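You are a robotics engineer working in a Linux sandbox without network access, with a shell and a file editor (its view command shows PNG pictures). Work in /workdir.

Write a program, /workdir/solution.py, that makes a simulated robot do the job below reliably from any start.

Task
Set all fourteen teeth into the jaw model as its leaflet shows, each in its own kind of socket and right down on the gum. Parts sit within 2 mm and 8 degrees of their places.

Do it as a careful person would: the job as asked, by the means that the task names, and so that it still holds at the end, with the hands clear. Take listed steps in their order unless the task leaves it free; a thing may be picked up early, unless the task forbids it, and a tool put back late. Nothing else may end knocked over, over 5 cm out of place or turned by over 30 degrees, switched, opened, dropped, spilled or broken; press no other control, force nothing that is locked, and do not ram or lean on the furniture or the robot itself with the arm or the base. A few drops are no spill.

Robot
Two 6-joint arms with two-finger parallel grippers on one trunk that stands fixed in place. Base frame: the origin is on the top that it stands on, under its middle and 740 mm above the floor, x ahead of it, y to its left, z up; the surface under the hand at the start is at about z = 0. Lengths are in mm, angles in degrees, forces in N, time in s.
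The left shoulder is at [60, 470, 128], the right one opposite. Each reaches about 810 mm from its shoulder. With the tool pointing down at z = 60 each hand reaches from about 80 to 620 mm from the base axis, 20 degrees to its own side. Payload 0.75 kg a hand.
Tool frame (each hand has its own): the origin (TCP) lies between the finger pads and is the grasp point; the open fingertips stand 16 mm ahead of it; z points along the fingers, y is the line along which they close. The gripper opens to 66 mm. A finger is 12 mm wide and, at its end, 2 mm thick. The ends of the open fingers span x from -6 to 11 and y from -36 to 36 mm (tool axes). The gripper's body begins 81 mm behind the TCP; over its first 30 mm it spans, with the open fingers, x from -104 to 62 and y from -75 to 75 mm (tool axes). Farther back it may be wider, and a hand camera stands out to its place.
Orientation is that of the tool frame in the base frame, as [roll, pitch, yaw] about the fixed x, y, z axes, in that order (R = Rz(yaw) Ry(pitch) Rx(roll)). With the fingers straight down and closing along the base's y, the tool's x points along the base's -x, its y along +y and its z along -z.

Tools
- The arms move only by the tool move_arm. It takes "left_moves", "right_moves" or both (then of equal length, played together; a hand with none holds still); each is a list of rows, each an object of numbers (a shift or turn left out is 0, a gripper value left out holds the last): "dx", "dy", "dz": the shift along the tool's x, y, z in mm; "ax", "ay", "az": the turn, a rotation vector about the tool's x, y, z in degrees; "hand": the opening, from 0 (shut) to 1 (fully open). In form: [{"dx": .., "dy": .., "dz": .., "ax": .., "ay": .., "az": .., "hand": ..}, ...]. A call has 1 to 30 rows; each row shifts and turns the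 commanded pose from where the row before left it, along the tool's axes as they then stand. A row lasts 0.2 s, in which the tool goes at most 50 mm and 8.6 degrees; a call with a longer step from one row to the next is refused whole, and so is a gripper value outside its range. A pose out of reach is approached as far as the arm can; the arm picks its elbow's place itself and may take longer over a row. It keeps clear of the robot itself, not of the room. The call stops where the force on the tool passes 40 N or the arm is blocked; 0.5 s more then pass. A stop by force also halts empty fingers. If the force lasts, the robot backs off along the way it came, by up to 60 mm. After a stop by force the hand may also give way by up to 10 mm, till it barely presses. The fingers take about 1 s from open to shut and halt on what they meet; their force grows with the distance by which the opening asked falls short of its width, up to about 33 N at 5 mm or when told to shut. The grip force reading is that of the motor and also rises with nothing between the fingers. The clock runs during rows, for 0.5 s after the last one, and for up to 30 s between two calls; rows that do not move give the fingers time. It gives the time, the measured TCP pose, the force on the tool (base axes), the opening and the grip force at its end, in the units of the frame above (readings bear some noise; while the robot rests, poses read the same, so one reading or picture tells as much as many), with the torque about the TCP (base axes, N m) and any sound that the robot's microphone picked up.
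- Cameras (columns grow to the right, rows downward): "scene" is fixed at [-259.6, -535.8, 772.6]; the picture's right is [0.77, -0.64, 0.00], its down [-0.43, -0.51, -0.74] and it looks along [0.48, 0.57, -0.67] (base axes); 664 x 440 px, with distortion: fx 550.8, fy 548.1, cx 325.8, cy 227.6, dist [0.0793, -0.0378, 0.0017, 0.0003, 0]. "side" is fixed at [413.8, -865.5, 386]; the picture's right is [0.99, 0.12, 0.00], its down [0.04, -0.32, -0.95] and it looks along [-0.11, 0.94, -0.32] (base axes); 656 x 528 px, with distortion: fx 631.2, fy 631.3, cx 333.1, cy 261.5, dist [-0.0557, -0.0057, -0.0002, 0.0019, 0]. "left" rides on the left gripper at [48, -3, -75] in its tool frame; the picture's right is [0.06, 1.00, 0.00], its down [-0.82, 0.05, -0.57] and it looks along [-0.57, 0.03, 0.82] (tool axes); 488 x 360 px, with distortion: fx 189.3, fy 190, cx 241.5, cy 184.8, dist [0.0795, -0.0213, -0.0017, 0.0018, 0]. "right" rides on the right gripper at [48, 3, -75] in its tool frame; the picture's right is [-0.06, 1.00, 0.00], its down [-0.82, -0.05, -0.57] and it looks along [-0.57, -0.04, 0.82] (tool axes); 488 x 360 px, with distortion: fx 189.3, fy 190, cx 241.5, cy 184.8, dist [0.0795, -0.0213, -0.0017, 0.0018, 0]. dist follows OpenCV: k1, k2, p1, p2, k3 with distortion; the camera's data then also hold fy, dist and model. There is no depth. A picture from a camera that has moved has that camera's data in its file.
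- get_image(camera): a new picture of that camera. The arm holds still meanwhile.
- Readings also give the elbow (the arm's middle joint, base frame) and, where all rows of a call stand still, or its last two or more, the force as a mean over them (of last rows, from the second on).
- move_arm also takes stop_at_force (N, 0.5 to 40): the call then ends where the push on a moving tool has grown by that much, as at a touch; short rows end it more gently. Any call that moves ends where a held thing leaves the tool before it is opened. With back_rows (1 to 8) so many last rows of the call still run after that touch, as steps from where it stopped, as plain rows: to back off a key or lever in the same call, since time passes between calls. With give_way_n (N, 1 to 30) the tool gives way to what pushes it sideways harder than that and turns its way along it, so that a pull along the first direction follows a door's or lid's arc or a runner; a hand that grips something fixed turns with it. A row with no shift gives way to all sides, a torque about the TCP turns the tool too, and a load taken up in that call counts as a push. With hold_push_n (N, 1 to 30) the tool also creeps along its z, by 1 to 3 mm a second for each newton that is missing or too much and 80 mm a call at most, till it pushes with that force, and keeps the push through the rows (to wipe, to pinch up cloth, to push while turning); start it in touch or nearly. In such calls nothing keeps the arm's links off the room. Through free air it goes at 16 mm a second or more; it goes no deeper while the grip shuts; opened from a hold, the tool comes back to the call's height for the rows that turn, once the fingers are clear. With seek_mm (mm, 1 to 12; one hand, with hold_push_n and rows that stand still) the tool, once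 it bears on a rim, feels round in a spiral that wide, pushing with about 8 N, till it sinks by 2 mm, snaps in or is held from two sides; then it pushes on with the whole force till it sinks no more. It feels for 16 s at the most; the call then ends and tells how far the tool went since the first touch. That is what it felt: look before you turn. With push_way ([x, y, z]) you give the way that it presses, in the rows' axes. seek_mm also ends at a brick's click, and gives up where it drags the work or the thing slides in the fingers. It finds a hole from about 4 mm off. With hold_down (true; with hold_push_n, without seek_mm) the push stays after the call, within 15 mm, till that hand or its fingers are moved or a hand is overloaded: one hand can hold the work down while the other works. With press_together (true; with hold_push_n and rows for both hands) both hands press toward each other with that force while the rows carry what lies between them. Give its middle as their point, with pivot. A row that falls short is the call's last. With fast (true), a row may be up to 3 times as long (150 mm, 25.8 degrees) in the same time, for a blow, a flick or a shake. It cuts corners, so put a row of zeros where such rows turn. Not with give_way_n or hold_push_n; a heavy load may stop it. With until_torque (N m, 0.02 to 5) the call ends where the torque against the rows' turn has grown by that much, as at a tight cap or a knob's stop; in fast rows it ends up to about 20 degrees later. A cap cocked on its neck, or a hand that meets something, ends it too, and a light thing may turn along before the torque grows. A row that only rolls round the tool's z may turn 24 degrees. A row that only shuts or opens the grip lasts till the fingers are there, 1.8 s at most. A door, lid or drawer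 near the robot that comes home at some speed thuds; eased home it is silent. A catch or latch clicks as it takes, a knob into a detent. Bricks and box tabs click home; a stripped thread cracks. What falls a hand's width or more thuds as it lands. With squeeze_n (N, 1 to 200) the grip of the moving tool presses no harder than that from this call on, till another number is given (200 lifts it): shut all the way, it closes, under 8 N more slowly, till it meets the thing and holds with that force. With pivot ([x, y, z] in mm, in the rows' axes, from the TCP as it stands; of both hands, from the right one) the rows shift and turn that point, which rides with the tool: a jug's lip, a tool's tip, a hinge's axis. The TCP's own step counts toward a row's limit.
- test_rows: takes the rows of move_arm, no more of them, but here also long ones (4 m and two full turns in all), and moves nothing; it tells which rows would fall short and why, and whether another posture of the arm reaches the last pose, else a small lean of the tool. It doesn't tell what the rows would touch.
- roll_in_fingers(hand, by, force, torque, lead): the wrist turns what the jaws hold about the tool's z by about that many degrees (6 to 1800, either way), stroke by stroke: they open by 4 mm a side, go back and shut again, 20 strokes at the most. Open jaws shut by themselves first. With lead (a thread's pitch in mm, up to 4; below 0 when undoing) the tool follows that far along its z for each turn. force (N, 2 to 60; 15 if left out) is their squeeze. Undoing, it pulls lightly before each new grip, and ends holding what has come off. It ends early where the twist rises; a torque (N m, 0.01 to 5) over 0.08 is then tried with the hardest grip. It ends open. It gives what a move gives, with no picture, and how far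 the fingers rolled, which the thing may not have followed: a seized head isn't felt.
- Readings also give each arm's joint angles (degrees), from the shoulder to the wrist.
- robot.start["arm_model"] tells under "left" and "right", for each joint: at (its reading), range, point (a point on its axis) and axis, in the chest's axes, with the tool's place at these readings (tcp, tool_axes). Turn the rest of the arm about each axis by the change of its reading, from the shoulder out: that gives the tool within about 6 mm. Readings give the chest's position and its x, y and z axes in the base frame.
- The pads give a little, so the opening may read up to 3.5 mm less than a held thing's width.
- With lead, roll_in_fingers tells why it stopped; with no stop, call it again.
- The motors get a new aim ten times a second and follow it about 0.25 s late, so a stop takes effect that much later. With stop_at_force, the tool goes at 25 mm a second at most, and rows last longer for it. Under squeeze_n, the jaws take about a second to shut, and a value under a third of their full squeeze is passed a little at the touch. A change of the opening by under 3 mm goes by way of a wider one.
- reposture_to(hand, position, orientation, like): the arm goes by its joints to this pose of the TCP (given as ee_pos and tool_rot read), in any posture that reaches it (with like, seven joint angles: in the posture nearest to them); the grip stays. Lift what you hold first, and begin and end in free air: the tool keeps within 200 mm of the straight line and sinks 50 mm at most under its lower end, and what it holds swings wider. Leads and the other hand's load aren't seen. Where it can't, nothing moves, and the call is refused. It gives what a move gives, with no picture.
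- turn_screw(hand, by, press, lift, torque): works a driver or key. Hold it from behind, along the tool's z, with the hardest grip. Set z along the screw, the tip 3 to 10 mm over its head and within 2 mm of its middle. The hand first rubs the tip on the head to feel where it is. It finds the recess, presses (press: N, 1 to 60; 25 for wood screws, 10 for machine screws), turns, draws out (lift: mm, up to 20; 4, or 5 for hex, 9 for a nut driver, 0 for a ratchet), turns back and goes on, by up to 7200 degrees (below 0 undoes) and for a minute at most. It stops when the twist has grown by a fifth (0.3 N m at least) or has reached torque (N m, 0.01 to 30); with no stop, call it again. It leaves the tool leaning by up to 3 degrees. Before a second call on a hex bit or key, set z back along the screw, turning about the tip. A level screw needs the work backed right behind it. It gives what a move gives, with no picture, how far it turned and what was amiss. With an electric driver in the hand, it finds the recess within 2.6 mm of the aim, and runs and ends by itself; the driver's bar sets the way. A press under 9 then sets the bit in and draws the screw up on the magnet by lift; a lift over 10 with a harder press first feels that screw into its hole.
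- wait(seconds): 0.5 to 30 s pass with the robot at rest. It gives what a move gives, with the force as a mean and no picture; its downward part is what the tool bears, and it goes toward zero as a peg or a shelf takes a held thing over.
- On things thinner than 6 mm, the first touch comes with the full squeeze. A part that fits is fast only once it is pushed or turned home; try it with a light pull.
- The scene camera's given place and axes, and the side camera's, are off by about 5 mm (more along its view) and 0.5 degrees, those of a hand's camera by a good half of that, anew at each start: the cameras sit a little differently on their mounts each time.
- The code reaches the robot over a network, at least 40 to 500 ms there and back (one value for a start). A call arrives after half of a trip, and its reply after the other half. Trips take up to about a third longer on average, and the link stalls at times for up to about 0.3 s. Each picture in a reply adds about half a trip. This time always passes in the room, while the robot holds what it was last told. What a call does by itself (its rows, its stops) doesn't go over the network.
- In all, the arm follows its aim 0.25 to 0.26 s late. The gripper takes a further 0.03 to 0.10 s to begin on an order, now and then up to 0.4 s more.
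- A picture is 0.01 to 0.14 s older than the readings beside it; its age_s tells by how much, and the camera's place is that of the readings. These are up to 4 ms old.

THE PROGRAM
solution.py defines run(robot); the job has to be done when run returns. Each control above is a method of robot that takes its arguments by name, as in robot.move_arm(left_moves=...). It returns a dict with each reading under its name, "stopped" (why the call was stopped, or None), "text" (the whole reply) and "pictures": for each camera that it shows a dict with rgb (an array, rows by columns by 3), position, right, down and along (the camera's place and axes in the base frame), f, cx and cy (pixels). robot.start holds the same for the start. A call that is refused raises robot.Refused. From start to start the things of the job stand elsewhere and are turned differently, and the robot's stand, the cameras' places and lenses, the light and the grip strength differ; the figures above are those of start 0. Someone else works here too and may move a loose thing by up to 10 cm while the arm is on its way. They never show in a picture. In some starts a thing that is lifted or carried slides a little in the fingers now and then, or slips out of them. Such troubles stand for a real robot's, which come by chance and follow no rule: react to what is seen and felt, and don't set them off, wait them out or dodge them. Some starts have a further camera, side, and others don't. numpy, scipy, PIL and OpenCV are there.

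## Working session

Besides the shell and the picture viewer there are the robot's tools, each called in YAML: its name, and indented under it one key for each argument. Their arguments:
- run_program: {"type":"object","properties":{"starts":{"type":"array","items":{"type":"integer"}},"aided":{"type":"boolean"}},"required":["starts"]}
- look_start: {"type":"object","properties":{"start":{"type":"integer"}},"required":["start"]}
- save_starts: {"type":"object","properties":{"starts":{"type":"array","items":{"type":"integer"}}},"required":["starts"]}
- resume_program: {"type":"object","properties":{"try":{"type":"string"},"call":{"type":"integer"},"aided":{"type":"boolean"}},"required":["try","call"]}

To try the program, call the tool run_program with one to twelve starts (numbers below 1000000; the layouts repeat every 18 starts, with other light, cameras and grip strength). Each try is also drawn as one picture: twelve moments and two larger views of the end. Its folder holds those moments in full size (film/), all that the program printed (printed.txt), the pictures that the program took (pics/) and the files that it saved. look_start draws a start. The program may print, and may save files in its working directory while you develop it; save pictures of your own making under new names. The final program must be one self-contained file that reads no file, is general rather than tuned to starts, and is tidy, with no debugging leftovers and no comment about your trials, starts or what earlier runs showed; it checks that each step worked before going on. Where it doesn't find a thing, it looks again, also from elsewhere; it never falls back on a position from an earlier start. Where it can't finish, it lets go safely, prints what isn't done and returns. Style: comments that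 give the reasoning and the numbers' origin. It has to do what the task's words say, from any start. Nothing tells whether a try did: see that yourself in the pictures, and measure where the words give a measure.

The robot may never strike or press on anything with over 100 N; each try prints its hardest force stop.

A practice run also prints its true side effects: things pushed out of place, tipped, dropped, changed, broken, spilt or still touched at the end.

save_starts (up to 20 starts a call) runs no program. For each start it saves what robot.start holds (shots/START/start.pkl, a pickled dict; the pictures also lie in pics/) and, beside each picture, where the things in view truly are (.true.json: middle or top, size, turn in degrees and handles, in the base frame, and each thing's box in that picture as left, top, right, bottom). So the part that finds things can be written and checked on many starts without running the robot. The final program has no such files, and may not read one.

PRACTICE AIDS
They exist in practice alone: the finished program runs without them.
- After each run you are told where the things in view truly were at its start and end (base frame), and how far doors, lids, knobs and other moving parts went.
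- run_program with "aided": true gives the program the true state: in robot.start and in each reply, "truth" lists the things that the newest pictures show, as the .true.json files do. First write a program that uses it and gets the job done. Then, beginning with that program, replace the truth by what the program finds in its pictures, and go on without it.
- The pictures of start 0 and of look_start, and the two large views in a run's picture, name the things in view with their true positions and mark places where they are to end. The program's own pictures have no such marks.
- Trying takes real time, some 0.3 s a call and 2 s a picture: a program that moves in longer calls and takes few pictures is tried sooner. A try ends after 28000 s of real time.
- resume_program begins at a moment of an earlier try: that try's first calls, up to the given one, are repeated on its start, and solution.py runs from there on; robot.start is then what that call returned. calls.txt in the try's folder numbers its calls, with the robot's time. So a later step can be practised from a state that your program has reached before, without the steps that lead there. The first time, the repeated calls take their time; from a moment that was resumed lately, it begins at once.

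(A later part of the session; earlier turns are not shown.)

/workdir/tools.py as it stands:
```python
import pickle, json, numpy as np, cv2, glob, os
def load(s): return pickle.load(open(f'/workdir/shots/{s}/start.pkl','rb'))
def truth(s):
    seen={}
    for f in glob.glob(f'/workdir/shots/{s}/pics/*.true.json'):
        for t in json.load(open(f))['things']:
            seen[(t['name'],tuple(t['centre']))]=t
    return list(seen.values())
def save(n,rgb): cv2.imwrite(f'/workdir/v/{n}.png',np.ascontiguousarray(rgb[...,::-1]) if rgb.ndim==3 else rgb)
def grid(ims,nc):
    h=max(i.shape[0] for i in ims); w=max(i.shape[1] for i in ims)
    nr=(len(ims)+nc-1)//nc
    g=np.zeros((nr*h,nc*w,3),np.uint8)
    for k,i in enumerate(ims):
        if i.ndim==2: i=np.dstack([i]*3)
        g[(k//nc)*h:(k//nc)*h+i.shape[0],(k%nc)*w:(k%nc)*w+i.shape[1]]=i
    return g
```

View /workdir/v/sc0.png

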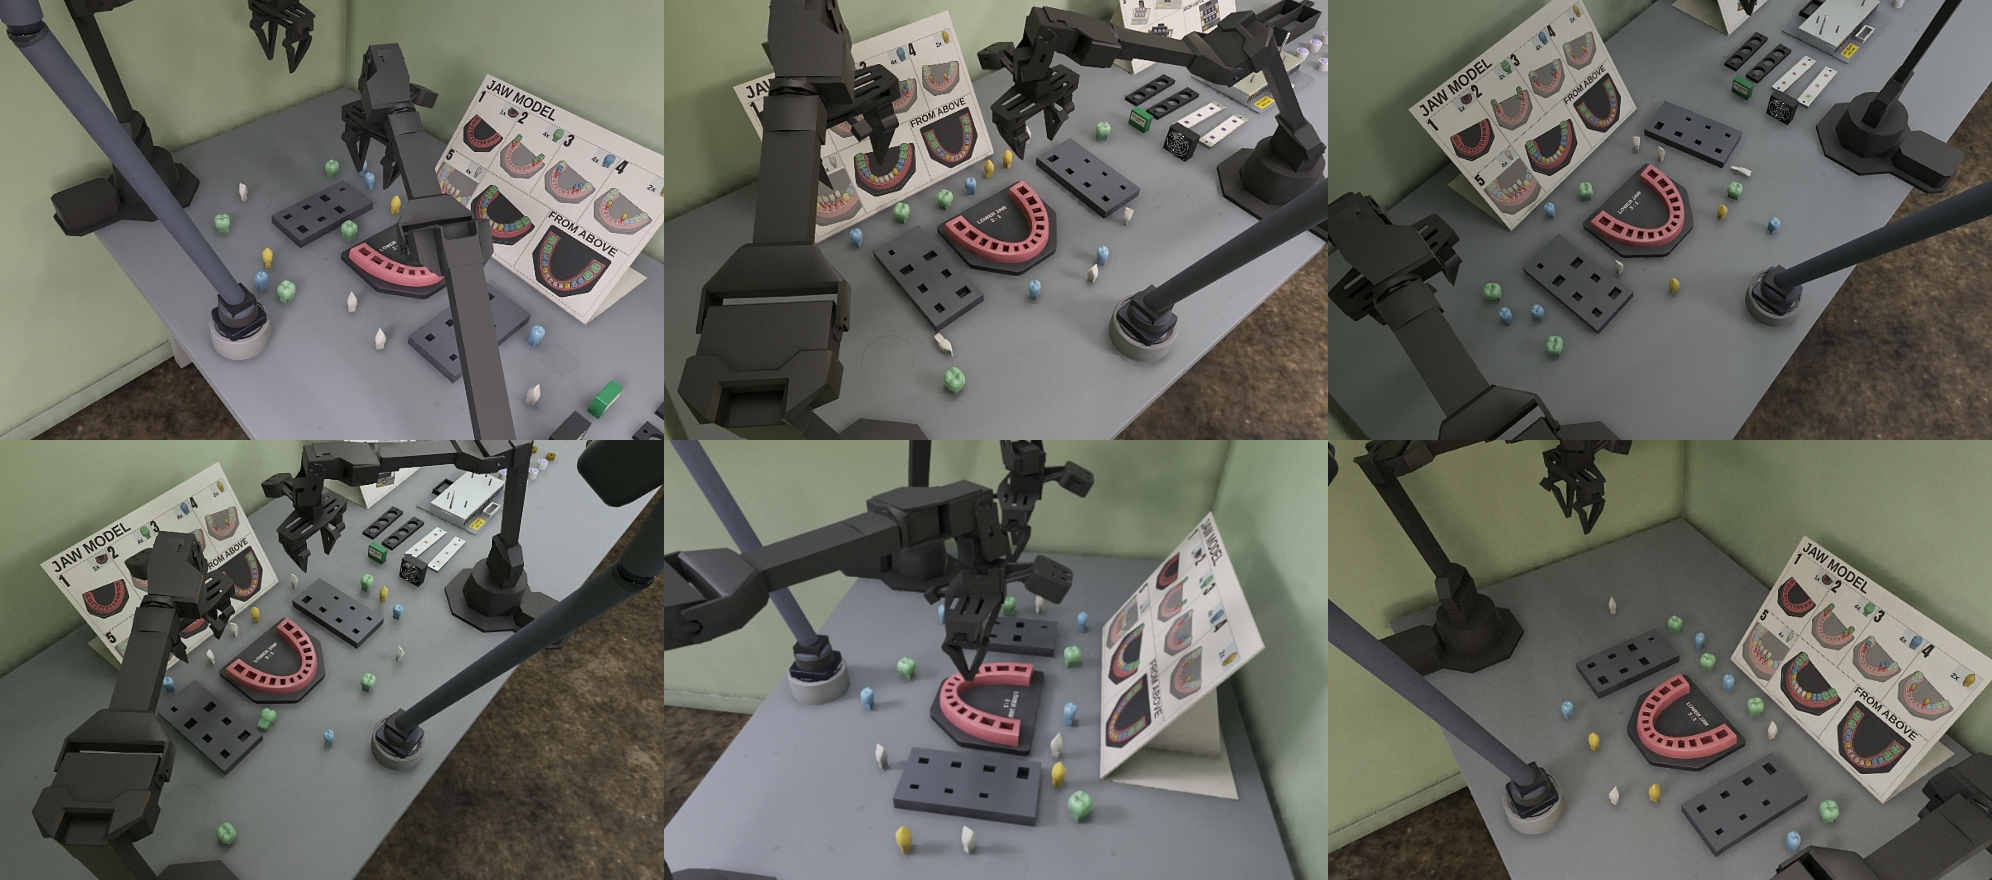

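View /workdir/v/sc1.png

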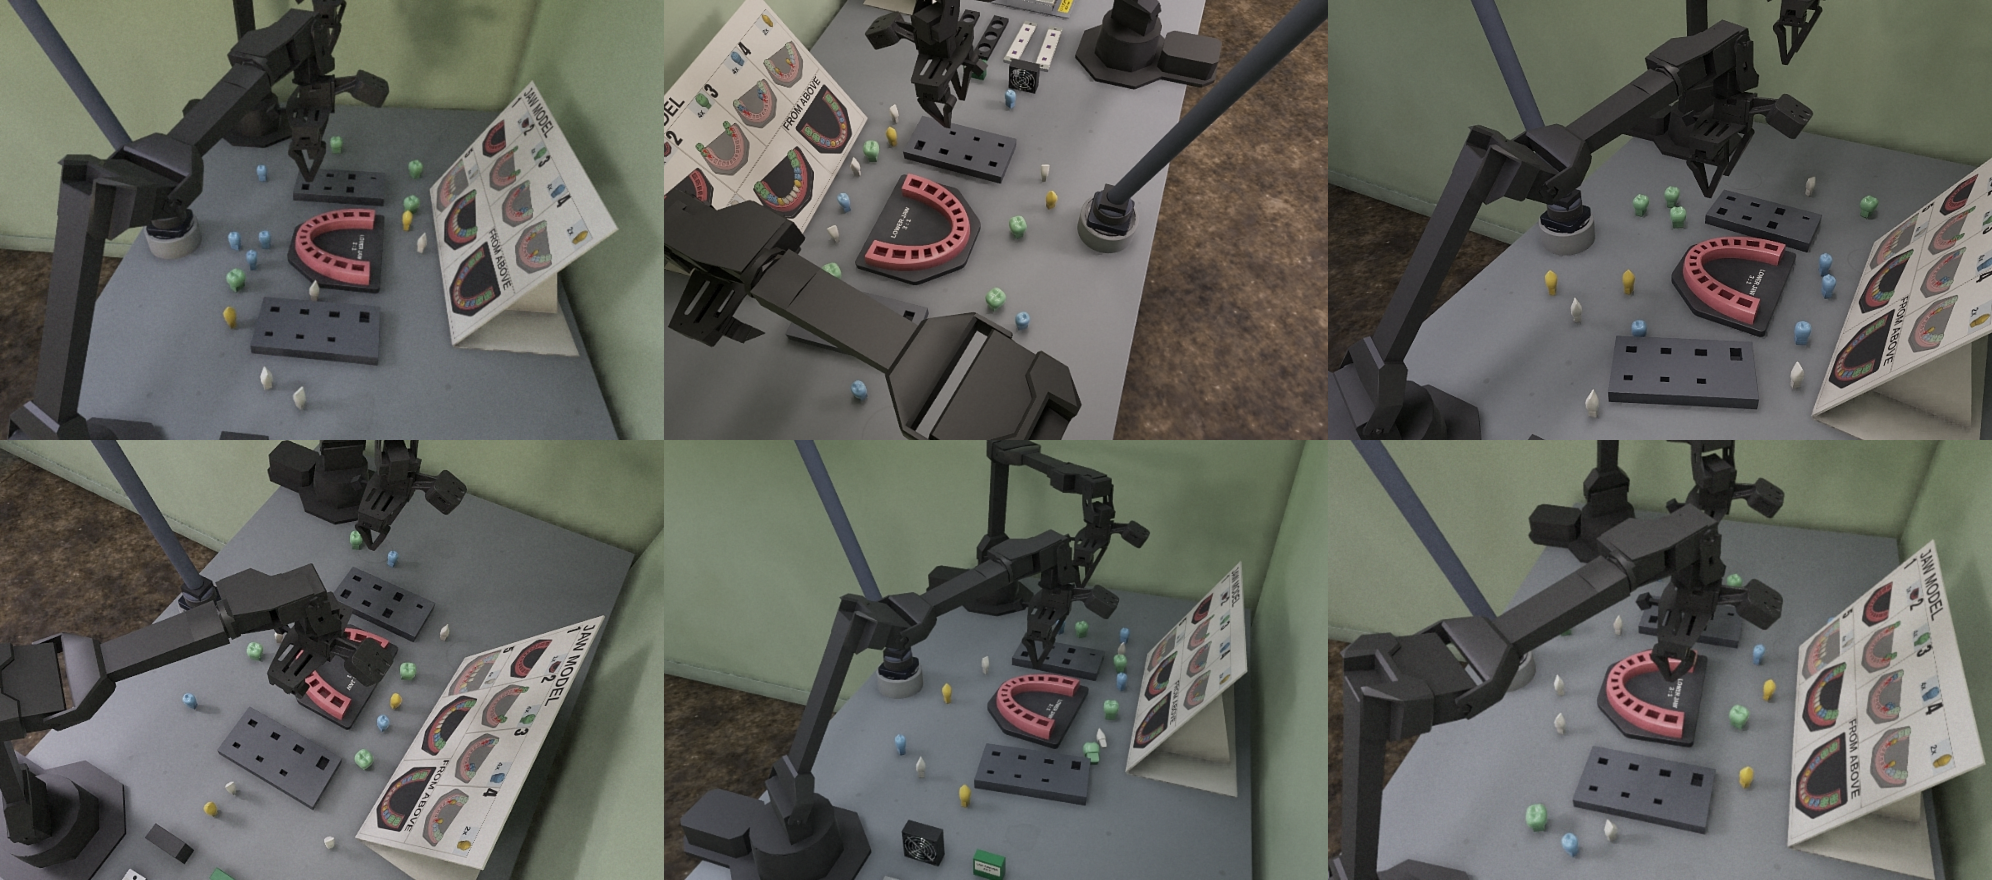

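View /workdir/v/sc2.png

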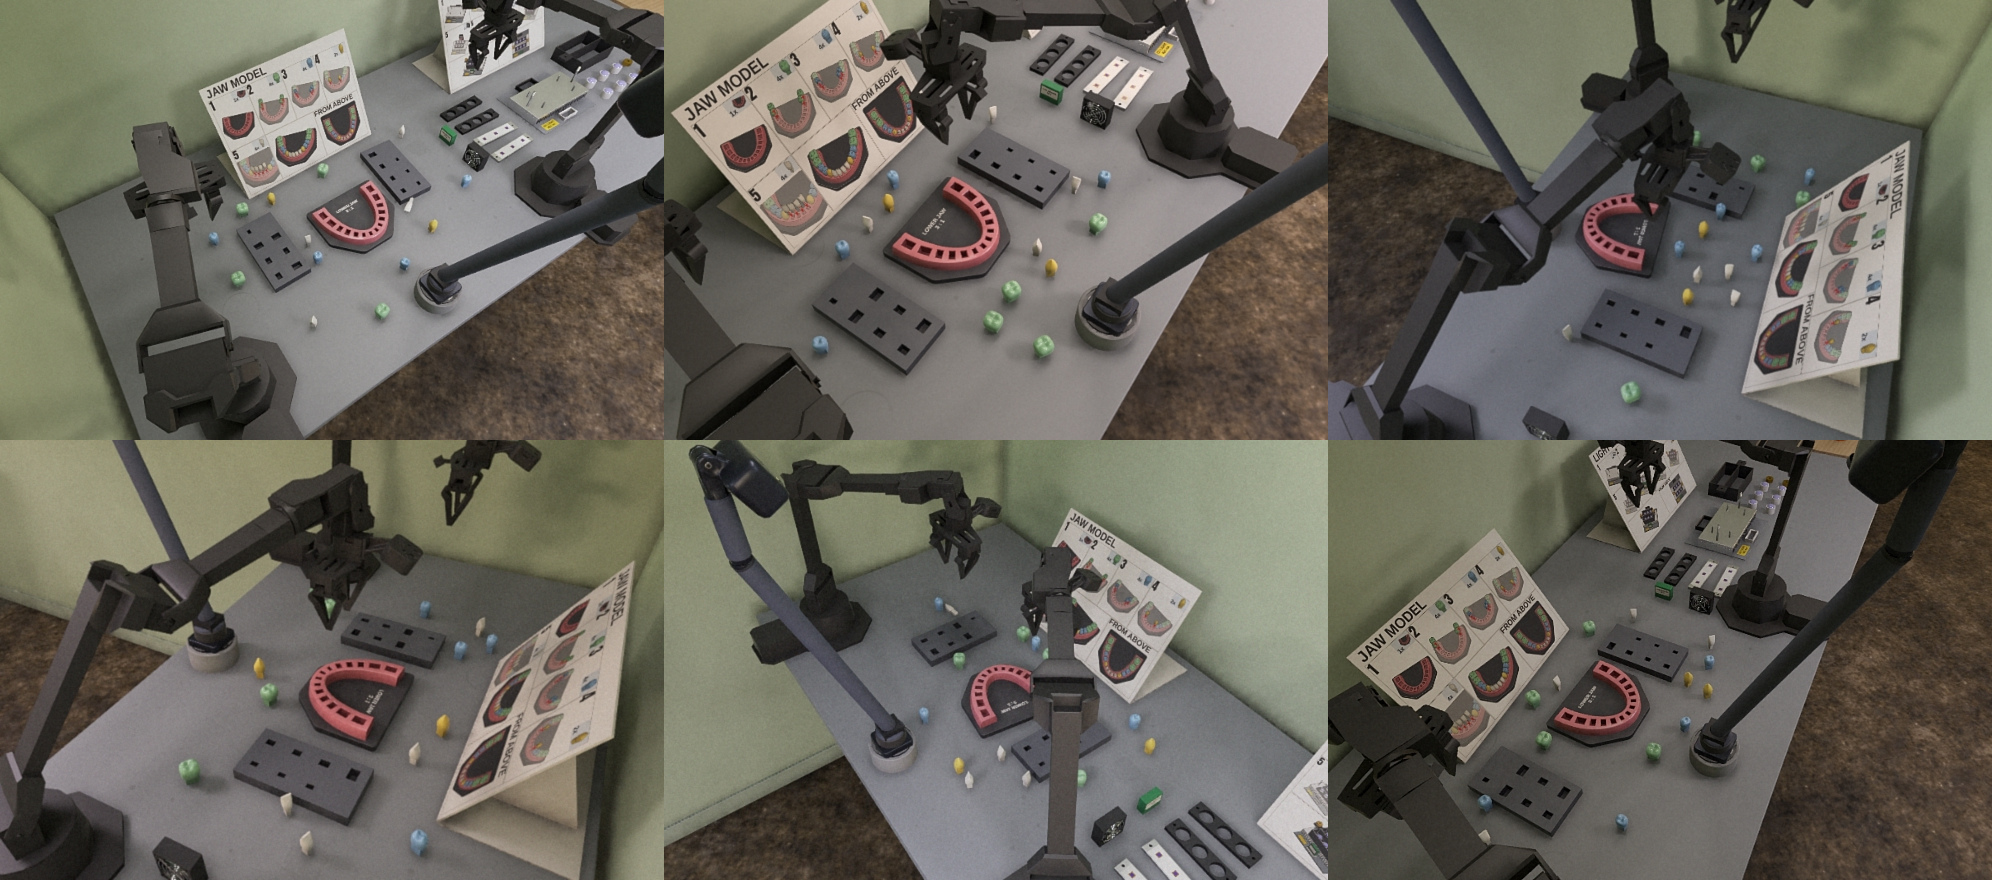

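```bash
cd /workdir; python3 -c "
from tools import *
a=load(2)['pictures']['scene']['rgb'][0:240,70:310]
b=load(13)['pictures']['scene']['rgb'][10:260,0:270]
c=load(4)['pictures']['side']['rgb']
save('leaf',grid([cv2.resize(a,None,fx=4,fy=4,interpolation=cv2.INTER_CUBIC),cv2.resize(b,None,fx=4,fy=4,interpolation=cv2.INTER_CUBIC)],2))
save('side',grid([load(s)['pictures']['side']['rgb'] for s in (1,3,4,7,10,14)],3))
save('hand',grid([load(s)['pictures']['right']['rgb'] for s in (1,3,4,7,10,14,11,16)],4))
"
```

```text
(no output)
```

View /workdir/v/leaf.png

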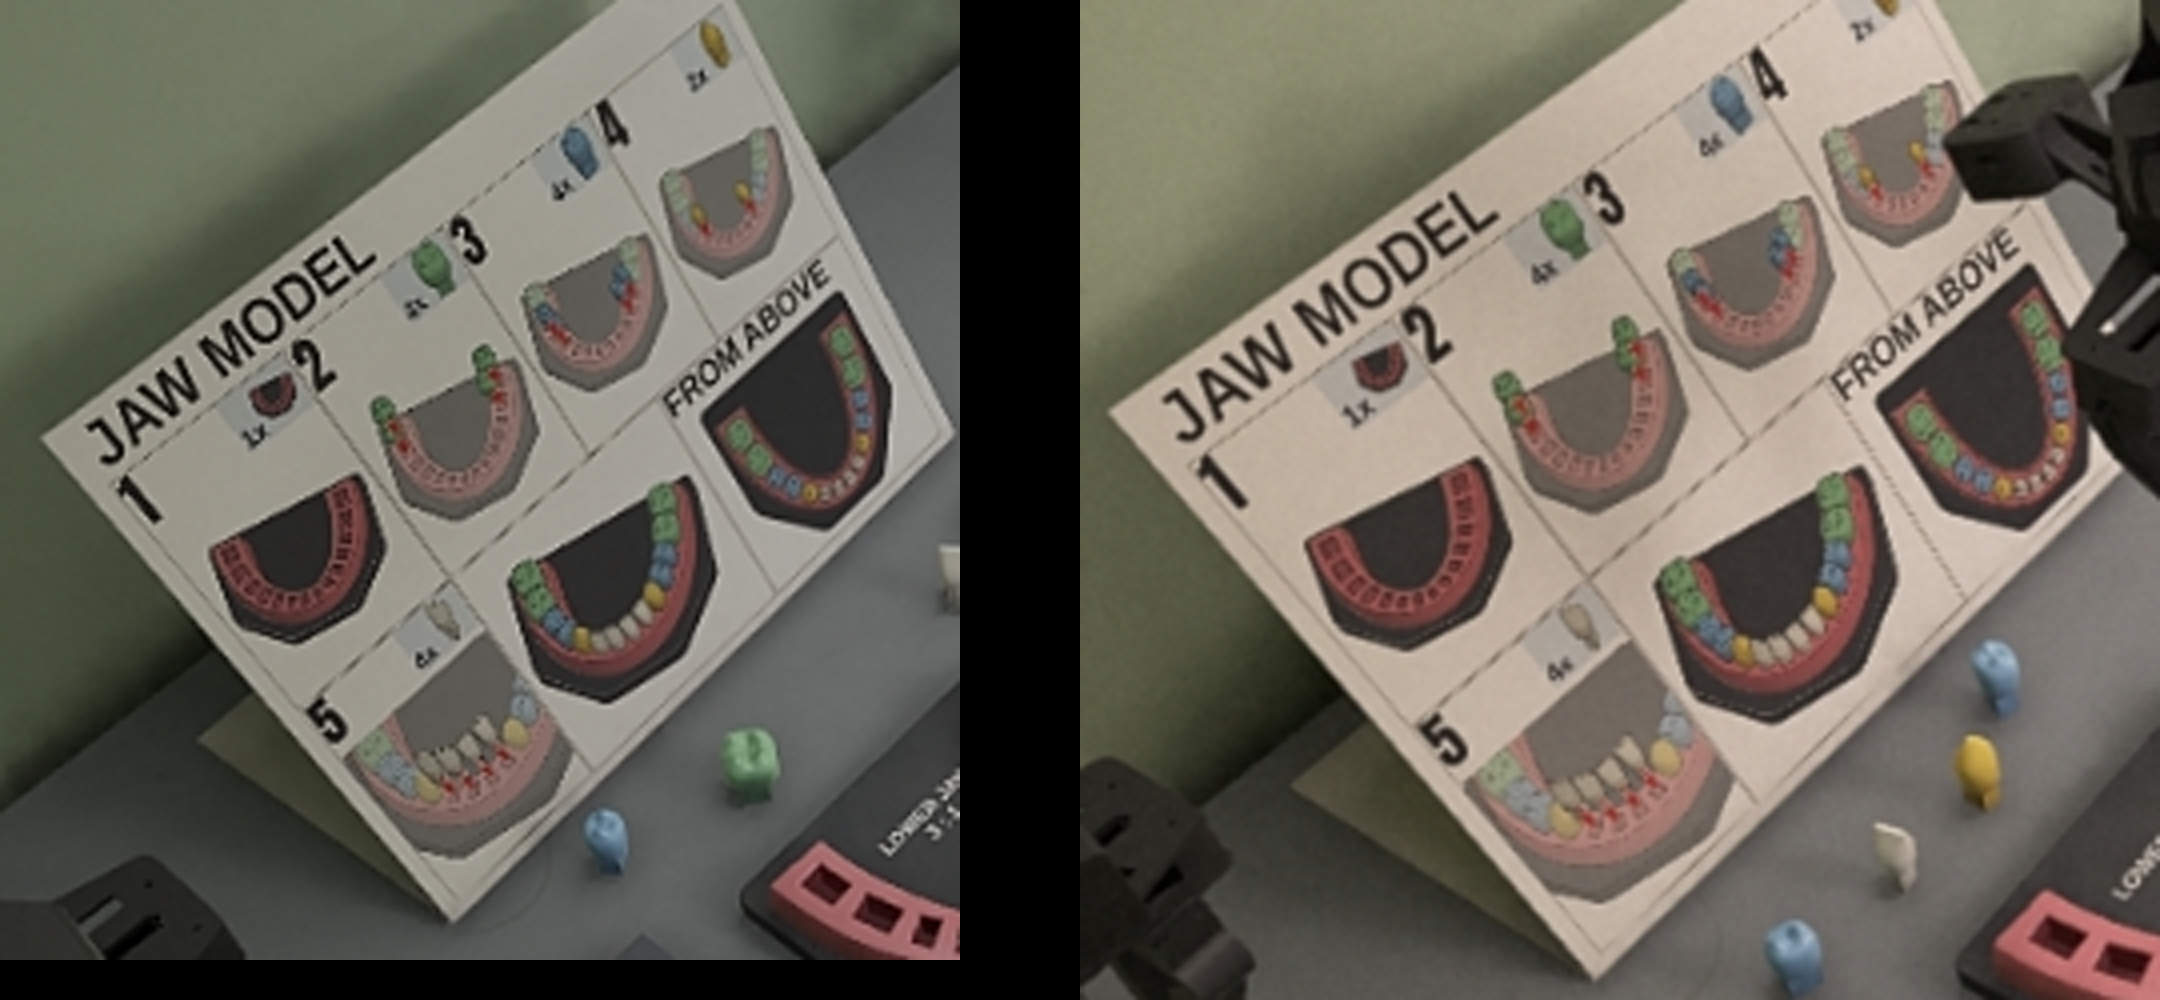

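View /workdir/v/side.png

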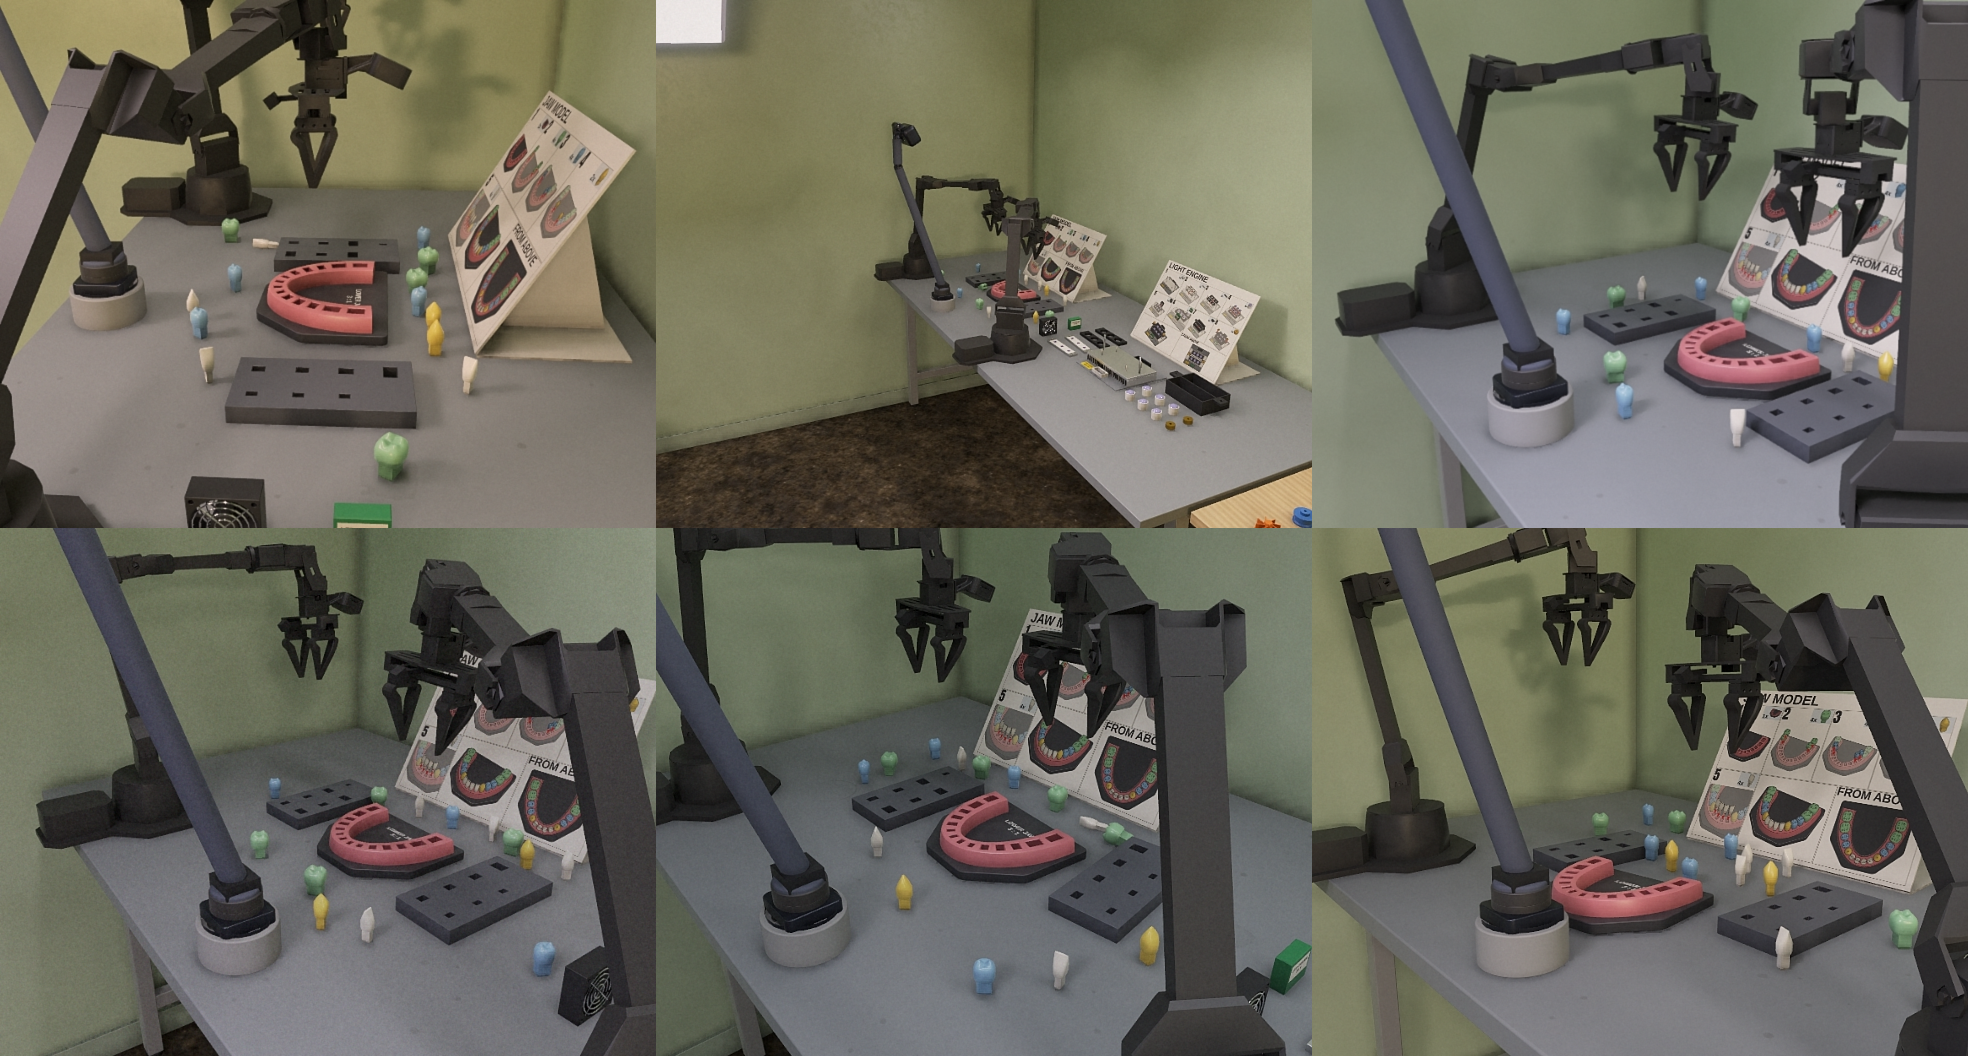

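View /workdir/v/hand.png

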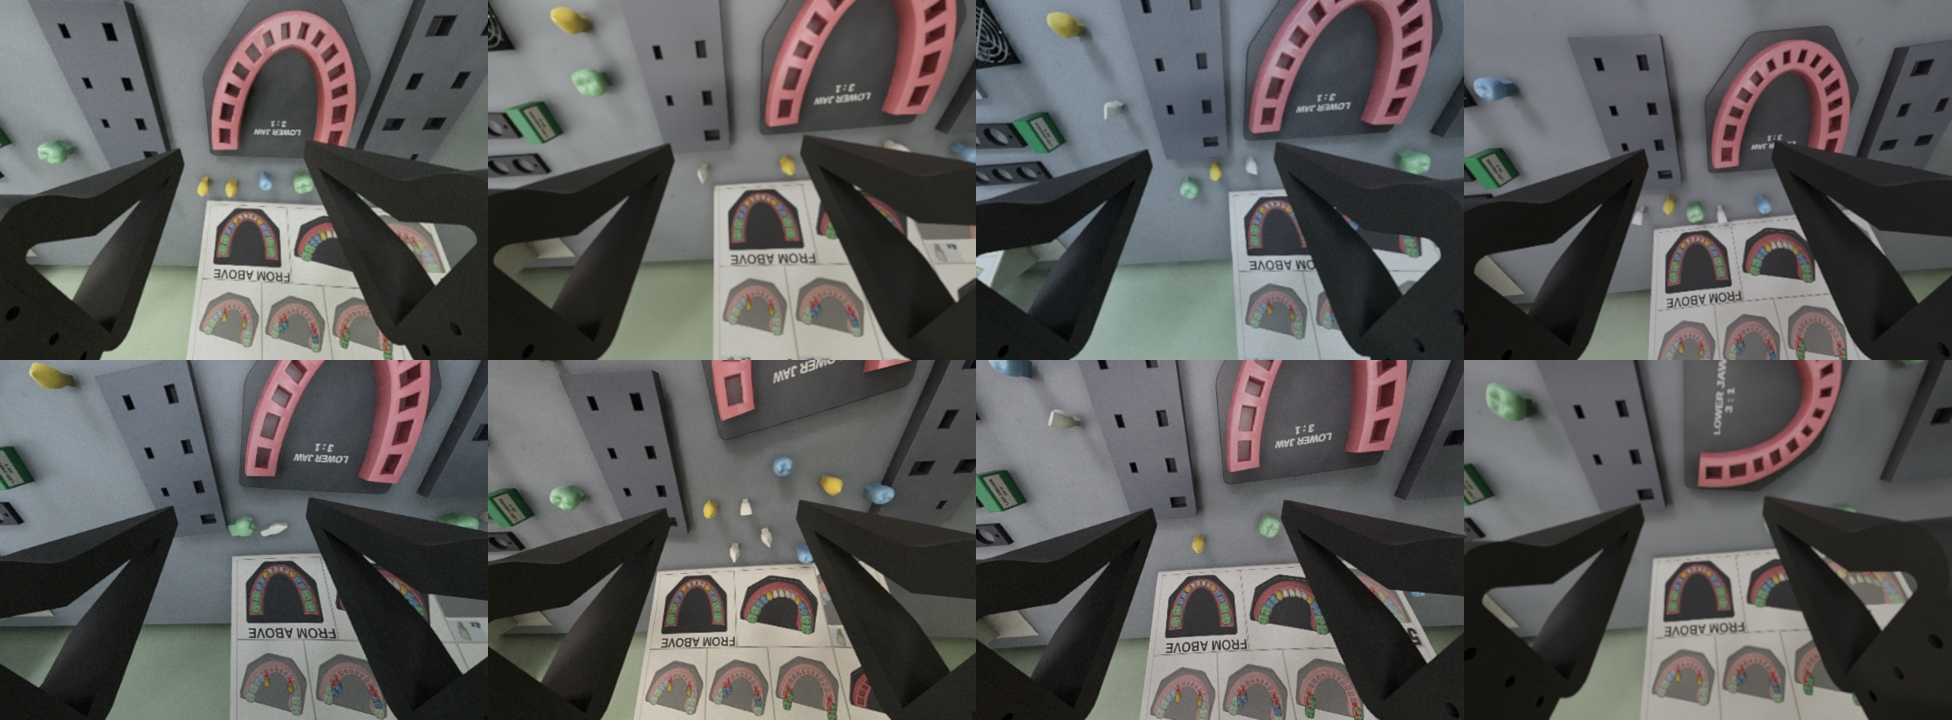

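look_start:
  start: 10

```text
time_s: 0.0
left_ee_pos: [353.4, 222.7, 218.5]
left_tool_rot: [179.5, -0.6, 179.8]
left_force: [0.2, -0.2, -0.3]
left_torque: [-0.03, 0.02, 0.01]
left_width: 66.0
left_gripper_force: 0.2
left_joint angles: [40.1, 5.2, 0.0, 85.4, 0.0, 90.2, 39.9]
left_elbow: [126.1, 413.9, 421.0]
right_ee_pos: [344.1, -80.5, 216.7]
right_tool_rot: [-179.3, -0.5, -179.7]
right_force: [-0.4, -0.2, -0.8]
right_torque: [-0.05, -0.02, 0.0]
right_width: 66.0
right_gripper_force: 0.0
right_joint angles: [53.9, 26.9, 0.0, 53.9, 0.0, 100.1, 53.5]
right_elbow: [171.9, -317.0, 369.0]
chest position: [-0.1, 0.1, 127.9]
chest axes: [[1.0, 0.0004, 0.0], [-0.0004, 1.0, 0.0], [0.0, 0.0, 1.0]]
pictures: runs/002_start10/pics/000_scene.png, runs/002_start10/pics/000_right.png, runs/002_start10/pics/000_left.png, runs/002_start10/pics/000_side.png
```

```bash
cd /workdir; ls -R runs | head -30; python3 -c "
from tools import *
ims=[cv2.imread(f'runs/002_start10/pics/000_{c}.png')[...,::-1] for c in ('scene','side','right','left')]
save('ls',grid(ims,2))
import collections
for s in range(18):
    print(s,' '.join(f\"{t['name'][:3]}({t['centre'][0]:.0f},{t['centre'][1]:.0f},{t['yaw']:.0f}{'/'+str(t['tilt']) if t['tilt'] else ''})\" for t in sorted(truth(s),key=lambda t:t['name']) if t['name'].endswith('tooth')))
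"
```

```text
runs:
002_start10

runs/002_start10:
pics

runs/002_start10/pics:
000_left.json
000_left.png
000_right.json
000_right.png
000_scene.json
000_scene.png
000_side.json
000_side.png
0 can(131,108,-34) can(437,70,80) inc(275,-385,-174) inc(183,-78,70) inc(166,-168,-110) inc(207,311,108) mol(117,251,151) mol(306,72,98) mol(108,17,-162) mol(418,261,-162) pre(88,68,91) pre(454,171,-8) pre(376,-322,-95) pre(476,218,-44)
1 can(444,-38,-20) can(443,-87,94) inc(176,-162,24) inc(123,-13,-75) inc(473,-169,-31) inc(182,264,165/85) mol(431,84,111) mol(454,169,126) mol(381,-310,-121) mol(117,291,-177) pre(430,21,148) pre(162,87,-146) pre(142,-57,50) pre(455,267,35)
2 can(158,102,160) can(185,-90,175) inc(439,-115,33) inc(221,-211,-69/91) inc(377,-126,0) inc(264,140,-3) mol(250,329,125) mol(414,330,-140) mol(438,52,141) mol(196,-151,19) pre(462,133,38) pre(360,345,-101) pre(86,-132,-112) pre(319,304,96)
3 can(255,-296,-125) can(442,-50,-126) inc(120,-175,158) inc(446,14,20) inc(446,-188,-177) inc(427,102,115) mol(128,-72,-75) mol(232,127,-164/71) mol(311,-303,99) mol(122,333,174) pre(441,205,153) pre(107,80,-138) pre(197,-275,108) pre(314,357,137)
4 can(246,-303,37) can(437,-161,-62) inc(172,-168,146) inc(430,-104,-112) inc(328,-290,152) inc(367,323,33) mol(146,52,160) mol(302,306,174) mol(468,-211,-130) mol(446,139,-156) pre(169,249,-155) pre(461,268,171) pre(104,-41,-8) pre(448,-24,169)
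5 can(146,57,121) can(182,-97,-151) inc(345,-332,115) inc(119,-66,24) inc(444,-104,80) inc(367,377,75) mol(455,245,-70) mol(454,-40,157) mol(413,-283,66) mol(447,110,119) pre(138,153,107) pre(471,172,129) pre(326,-291,162) pre(449,40,-178)
6 can(458,90,-2) can(166,-191,-140) inc(249,-295,-62) inc(301,-320,55) inc(296,-122,75) inc(485,24,61) mol(480,282,-59) mol(286,371,-171) mol(154,-107,-123) mol(468,144,37) pre(124,-6,-102) pre(182,3,-86) pre(170,-54,11) pre(128,227,89)
7 can(107,-17,-46) can(445,-67,63) inc(478,27,-78) inc(136,-74,-161) inc(464,-124,-114) inc(448,173,49) mol(415,247,137/9) mol(141,205,62) mol(467,-22,108) mol(148,58,-53) pre(89,227,-51) pre(286,407,-123) pre(256,-241,-117) pre(462,105,-133)
8 can(59,-136,25) can(171,-78,179) inc(467,-141,131) inc(241,-306,-78) inc(131,-172,131) inc(365,347,53) mol(127,187,-82) mol(85,133,92) mol(167,128,-148) mol(483,328,71) pre(453,-58,-65) pre(448,114,27) pre(237,-166,-65) pre(465,62,-148)
9 can(265,-328,-108) can(442,9,147) inc(172,19,-64) inc(462,-275,54) inc(274,-283,64) inc(458,198,-76) mol(433,78,-152) mol(151,-35,-164) mol(445,-123,163) mol(178,333,115) pre(148,147,115) pre(441,-43,-120) pre(109,-187,98) pre(276,324,77)
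10 can(268,-285,-8) can(123,-22,47) inc(460,-40,99/85) inc(166,-247,-73) inc(164,107,-124) inc(447,268,74) mol(452,218,113) mol(336,341,44) mol(451,-94,-159/71) mol(463,41,12) pre(282,339,-34) pre(442,345,71) pre(102,-200,44) pre(467,148,41)
11 can(457,-144,39) can(477,43,152) inc(145,-112,-101) inc(114,-31,-63) inc(281,-276,-41) inc(172,148,81) mol(433,-28,157) mol(67,127,-152) mol(171,-279,-69) mol(379,338,-55) pre(211,345,178) pre(582,240,-22) pre(232,-307,62) pre(451,131,-21)
12 can(444,188,-63) can(139,-109,-98) inc(441,-253,-57) inc(230,-112,31/91) inc(279,176,-101) inc(93,279,134) mol(281,368,85) mol(455,267,79) mol(449,19,124) mol(29,137,-79) pre(416,367,-138) pre(94,18,-64) pre(200,-280,-14) pre(225,182,-179)
13 can(443,28,-90) can(123,-27,136) inc(418,-274,57) inc(165,-47,112) inc(182,-211,8) inc(442,85,-164) mol(146,116,-173) mol(57,105,-115) mol(104,-156,-100) mol(153,52,64) pre(442,151,165) pre(474,-22,-108) pre(146,-256,104) pre(346,304,131)
14 can(335,122,-11) can(363,-46,-43) inc(363,7,-84) inc(416,41,23) inc(192,-202,-110) inc(445,-12,172) mol(384,367,-29) mol(215,395,17) mol(341,-254,47) mol(507,291,95) pre(505,372,172) pre(454,108,-5) pre(307,55,-172) pre(351,187,-159)
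15 can(117,-11,-66) can(479,-2,-117) inc(376,-302,-109) inc(320,-259,-126) inc(457,-84,-99) inc(466,318,-122) mol(172,-66,76) mol(89,285,71) mol(154,-273,-127) mol(144,243,-31) pre(340,335,74) pre(450,220,-104) pre(513,-230,-112) pre(500,271,-180)
16 can(90,-120,-100) can(452,-310,5) inc(87,-164,64) inc(179,-147,86) inc(184,-228,15) inc(356,338,-65/85) mol(260,145,55) mol(450,31,26) mol(273,-286,144) mol(448,133,101) pre(452,86,106) pre(334,362,-175) pre(474,-242,65) pre(100,42,-14)
17 can(69,-137,-45) can(122,-149,-17) inc(388,-6,86) inc(335,-283,35) inc(119,-283,46) inc(306,347,71) mol(327,132,-87) mol(412,52,157) mol(414,-193,52) mol(110,57,-170) pre(79,-34,159) pre(348,294,-16) pre(99,-220,-54) pre(98,216,87)
```

View /workdir/v/ls.png

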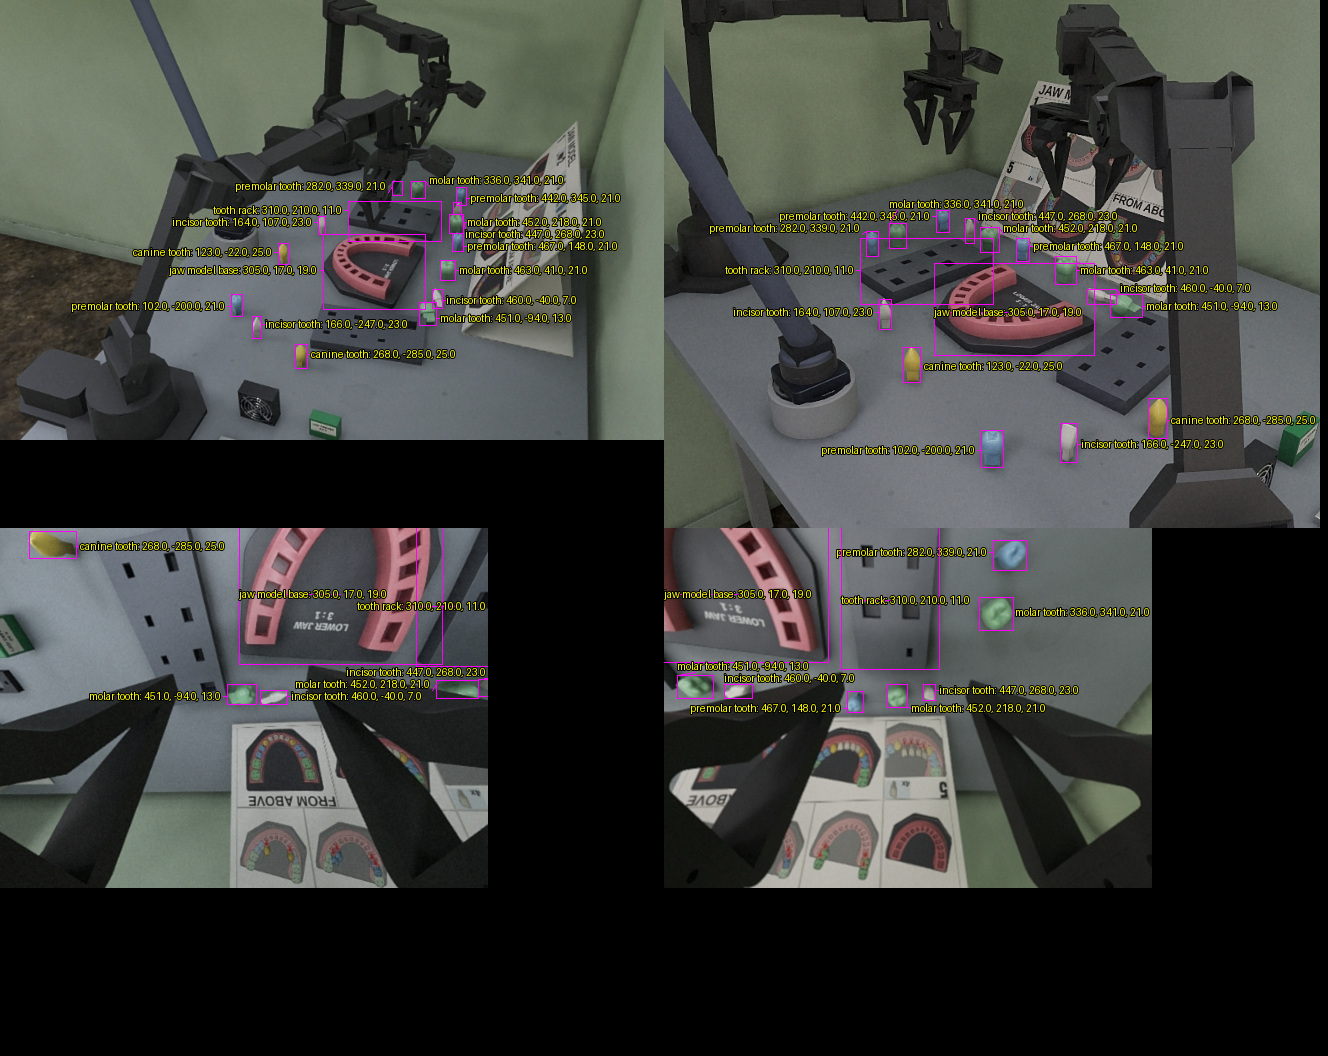

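```bash
cd /workdir; cat > solution.py <<'E'
import numpy as np, pickle, os, time
from scipy.spatial.transform import Rotation as Rot
def run(robot):
    print(os.getcwd(), os.listdir('.'), [a for a in dir(robot) if not a.startswith('_')])
    log=[robot.start]
    def show(tag,r):
        log.append(r)
        print(tag, r['time_s'], r['right_ee_pos'], r['right_tool_rot'], r['right_force'], r['right_width'], r['stopped'], list(r.get('pictures',{})))
    t=time.time()
    r=robot.move_arm(right_moves=[dict(dz=0)]); show('zero',r); print(r['text']); print(r.keys()); print(time.time()-t)
    for i in range(3): show('zero',robot.move_arm(right_moves=[dict(dz=0)]))
    for i in range(8): show('dx1',robot.move_arm(right_moves=[dict(dx=1)]))
    for i in range(8): show('dx-1',robot.move_arm(right_moves=[dict(dx=-1)]))
    for i in range(8): show('dz1',robot.move_arm(right_moves=[dict(dz=1)]))
    for i in range(8): show('dz-1',robot.move_arm(right_moves=[dict(dz=-1)]))
    for i in range(8): show('dy1',robot.move_arm(right_moves=[dict(dy=1)]))
    for i in range(8): show('dy-1',robot.move_arm(right_moves=[dict(dy=-1)]))
    show('dz50',robot.move_arm(right_moves=[dict(dz=25)]*2))
    show('wait',robot.wait(seconds=1))
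    t=time.time()
    r=robot.get_image(camera='right'); print(r.keys(), r['text'], time.time()-t)
    r=robot.test_rows(right_moves=[dict(dx=-600)]); print(r)
    pickle.dump(log,open('log.pkl','wb'))
E
```

```text
(no output)
```

run_program:
  starts: [0]
  aided: true

```text
start 0: the program ran to its end; ended at 51 s after 56 calls; force stops 0; side effects: none; picture: runs/003_start0/film.png
truly, at the start (base frame, mm): jaw model base middle [352.0, -56.0, 19.0], turned -2.0 degrees; incisor tooth middle [275.0, -385.0, 23.0], turned -174.0 degrees; incisor tooth middle [183.0, -78.0, 23.0], turned 70.0 degrees; canine tooth middle [131.0, 108.0, 25.0], turned -34.0 degrees; premolar tooth middle [88.0, 68.0, 21.0], turned 91.0 degrees; premolar tooth middle [454.0, 171.0, 21.0], turned -8.0 degrees; molar tooth middle [117.0, 251.0, 21.0], turned 151.0 degrees; molar tooth middle [306.0, 72.0, 21.0], turned 98.0 degrees; incisor tooth middle [166.0, -168.0, 23.0], turned -110.0 degrees; incisor tooth middle [207.0, 311.0, 23.0], turned 108.0 degrees; canine tooth middle [437.0, 70.0, 25.0], turned 80.0 degrees; premolar tooth middle [376.0, -322.0, 21.0], turned -95.0 degrees; premolar tooth middle [476.0, 218.0, 21.0], turned -44.0 degrees; molar tooth middle [108.0, 17.0, 21.0], turned -162.0 degrees; molar tooth middle [418.0, 261.0, 21.0], turned -162.0 degrees; tooth rack middle [310.0, 160.0, 11.0], turned -90.0 degrees
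truly, at the end (base frame, mm): jaw model base middle [352.0, -56.0, 19.0], turned -2.0 degrees; incisor tooth middle [275.0, -385.0, 23.0], turned -174.0 degrees; incisor tooth middle [183.0, -78.0, 23.0], turned 70.0 degrees; canine tooth middle [131.0, 108.0, 25.0], turned -34.0 degrees; premolar tooth middle [88.0, 68.0, 21.0], turned 91.0 degrees; premolar tooth middle [454.0, 171.0, 21.0], turned -8.0 degrees; molar tooth middle [117.0, 251.0, 21.0], turned 151.0 degrees; molar tooth middle [306.0, 72.0, 21.0], turned 98.0 degrees; incisor tooth middle [166.0, -168.0, 23.0], turned -110.0 degrees; incisor tooth middle [207.0, 311.0, 23.0], turned 108.0 degrees; canine tooth middle [437.0, 70.0, 25.0], turned 80.0 degrees; premolar tooth middle [376.0, -322.0, 21.0], turned -95.0 degrees; premolar tooth middle [476.0, 218.0, 21.0], turned -44.0 degrees; molar tooth middle [108.0, 17.0, 21.0], turned -162.0 degrees; molar tooth middle [418.0, 261.0, 21.0], turned -162.0 degrees; tooth rack middle [310.0, 160.0, 11.0], turned -90.0 degrees
 is stretched; short by 536.0 mm and 0.0 degrees; no clear posture reaches the last pose from here)', 'right hand would fall short': 'row 1 (row 1: the arm is stretched; short by 536.0 mm and 0.0 degrees; no clear posture reaches the last pose from here)', 'truth': [{'name': 'jaw model base', 'centre': [352.0, -56.0, 19.0], 'size': [208.0, 180.0, 37.0], 'yaw': -2.0, 'tilt': 0, 'foot_top_z': [0.0, 37.0]}, {'name': 'incisor tooth', 'centre': [275.0, -385.0, 23.0], 'size': [16.0, 17.0, 45.0], 'yaw': -174.0, 'tilt': 0, 'foot_top_z': [0.0, 45.0]}, {'name': 'incisor tooth', 'centre': [183.0, -78.0, 23.0], 'size': [16.0, 17.0, 45.0], 'yaw': 70.0, 'tilt': 0, 'foot_top_z': [0.0, 45.0]}, {'name': 'canine tooth', 'centre': [131.0, 108.0, 25.0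], 'size': [19.0, 20.0, 49.0], 'yaw': -34.0, 'tilt': 0, 'foot_top_z': [0.0, 49.0]}, {'name': 'premolar tooth', 'centre': [88.0, 68.0, 21.0], 'size': [20.0, 23.0, 42.0], 'yaw': 91.0, 'tilt': 0, 'foot_top_z': [0.0, 42.0]}, {'name': 'premolar tooth', 'centre': [454.0, 171.0, 21.0], 'size': [20.0, 23.0, 42.0], 'yaw': -8.0, 'tilt': 0, 'foot_top_z': [0.0, 42.0]}, {'name': 'molar tooth', 'centre': [117.0, 251.0, 21.0], 'size': [30.0, 29.0, 41.0], 'yaw': 151.0, 'tilt': 0, 'foot_top_z': [0.0, 41.0]}, {'name': 'molar tooth', 'centre': [306.0, 72.0, 21.0], 'size': [30.0, 29.0, 41.0], 'yaw': 98.0, 'tilt': 0, 'foot_top_z': [0.0, 41.0]}, {'name': 'incisor tooth', 'centre': [166.0, -168.0, 23.0], 'size': [16.0, 17.0, 45.0], 'yaw': -110.0, 'tilt': 0, 'foot_top_z': [0.0, 45.0]}, {'name': 'incisor tooth', 'centre': [207.0, 311.0, 23.0], 'size': [16.0, 17.0, 45.0], 'yaw': 108.0, 'tilt': 0, 'foot_top_z': [0.0, 45.0]}, {'name': 'canine tooth', 'centre': [437.0, 70.0, 25.0], 'size': [19.0, 20.0, 49.0], 'yaw': 80.0, 'tilt': 0, 'foot_top_z': [0.0, 49.0]}, {'name': 'premolar tooth', 'centre': [376.0, -322.0, 21.0], 'size': [20.0, 23.0, 42.0], 'yaw': -95.0, 'tilt': 0, 'foot_top_z': [0.0, 42.0]}, {'name': 'premolar tooth', 'centre': [476.0, 218.0, 21.0], 'size': [20.0, 23.0, 42.0], 'yaw': -44.0, 'tilt': 0, 'foot_top_z': [0.0, 42.0]}, {'name': 'molar tooth', 'centre': [108.0, 17.0, 21.0], 'size': [30.0, 29.0, 41.0], 'yaw': -162.0, 'tilt': 0, 'foot_top_z': [0.0, 41.0]}, {'name': 'molar tooth', 'centre': [418.0, 261.0, 21.0], 'size': [30.0, 29.0, 41.0], 'yaw': -162.0, 'tilt': 0, 'foot_top_z': [0.0, 41.0]}, {'name': 'tooth rack', 'centre': [310.0, 160.0, 11.0], 'size': [100.0, 200.0, 22.0], 'yaw': -90.0, 'tilt': 0, 'foot_top_z': [0.0, 22.0]}], 'pictures': {}}
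```

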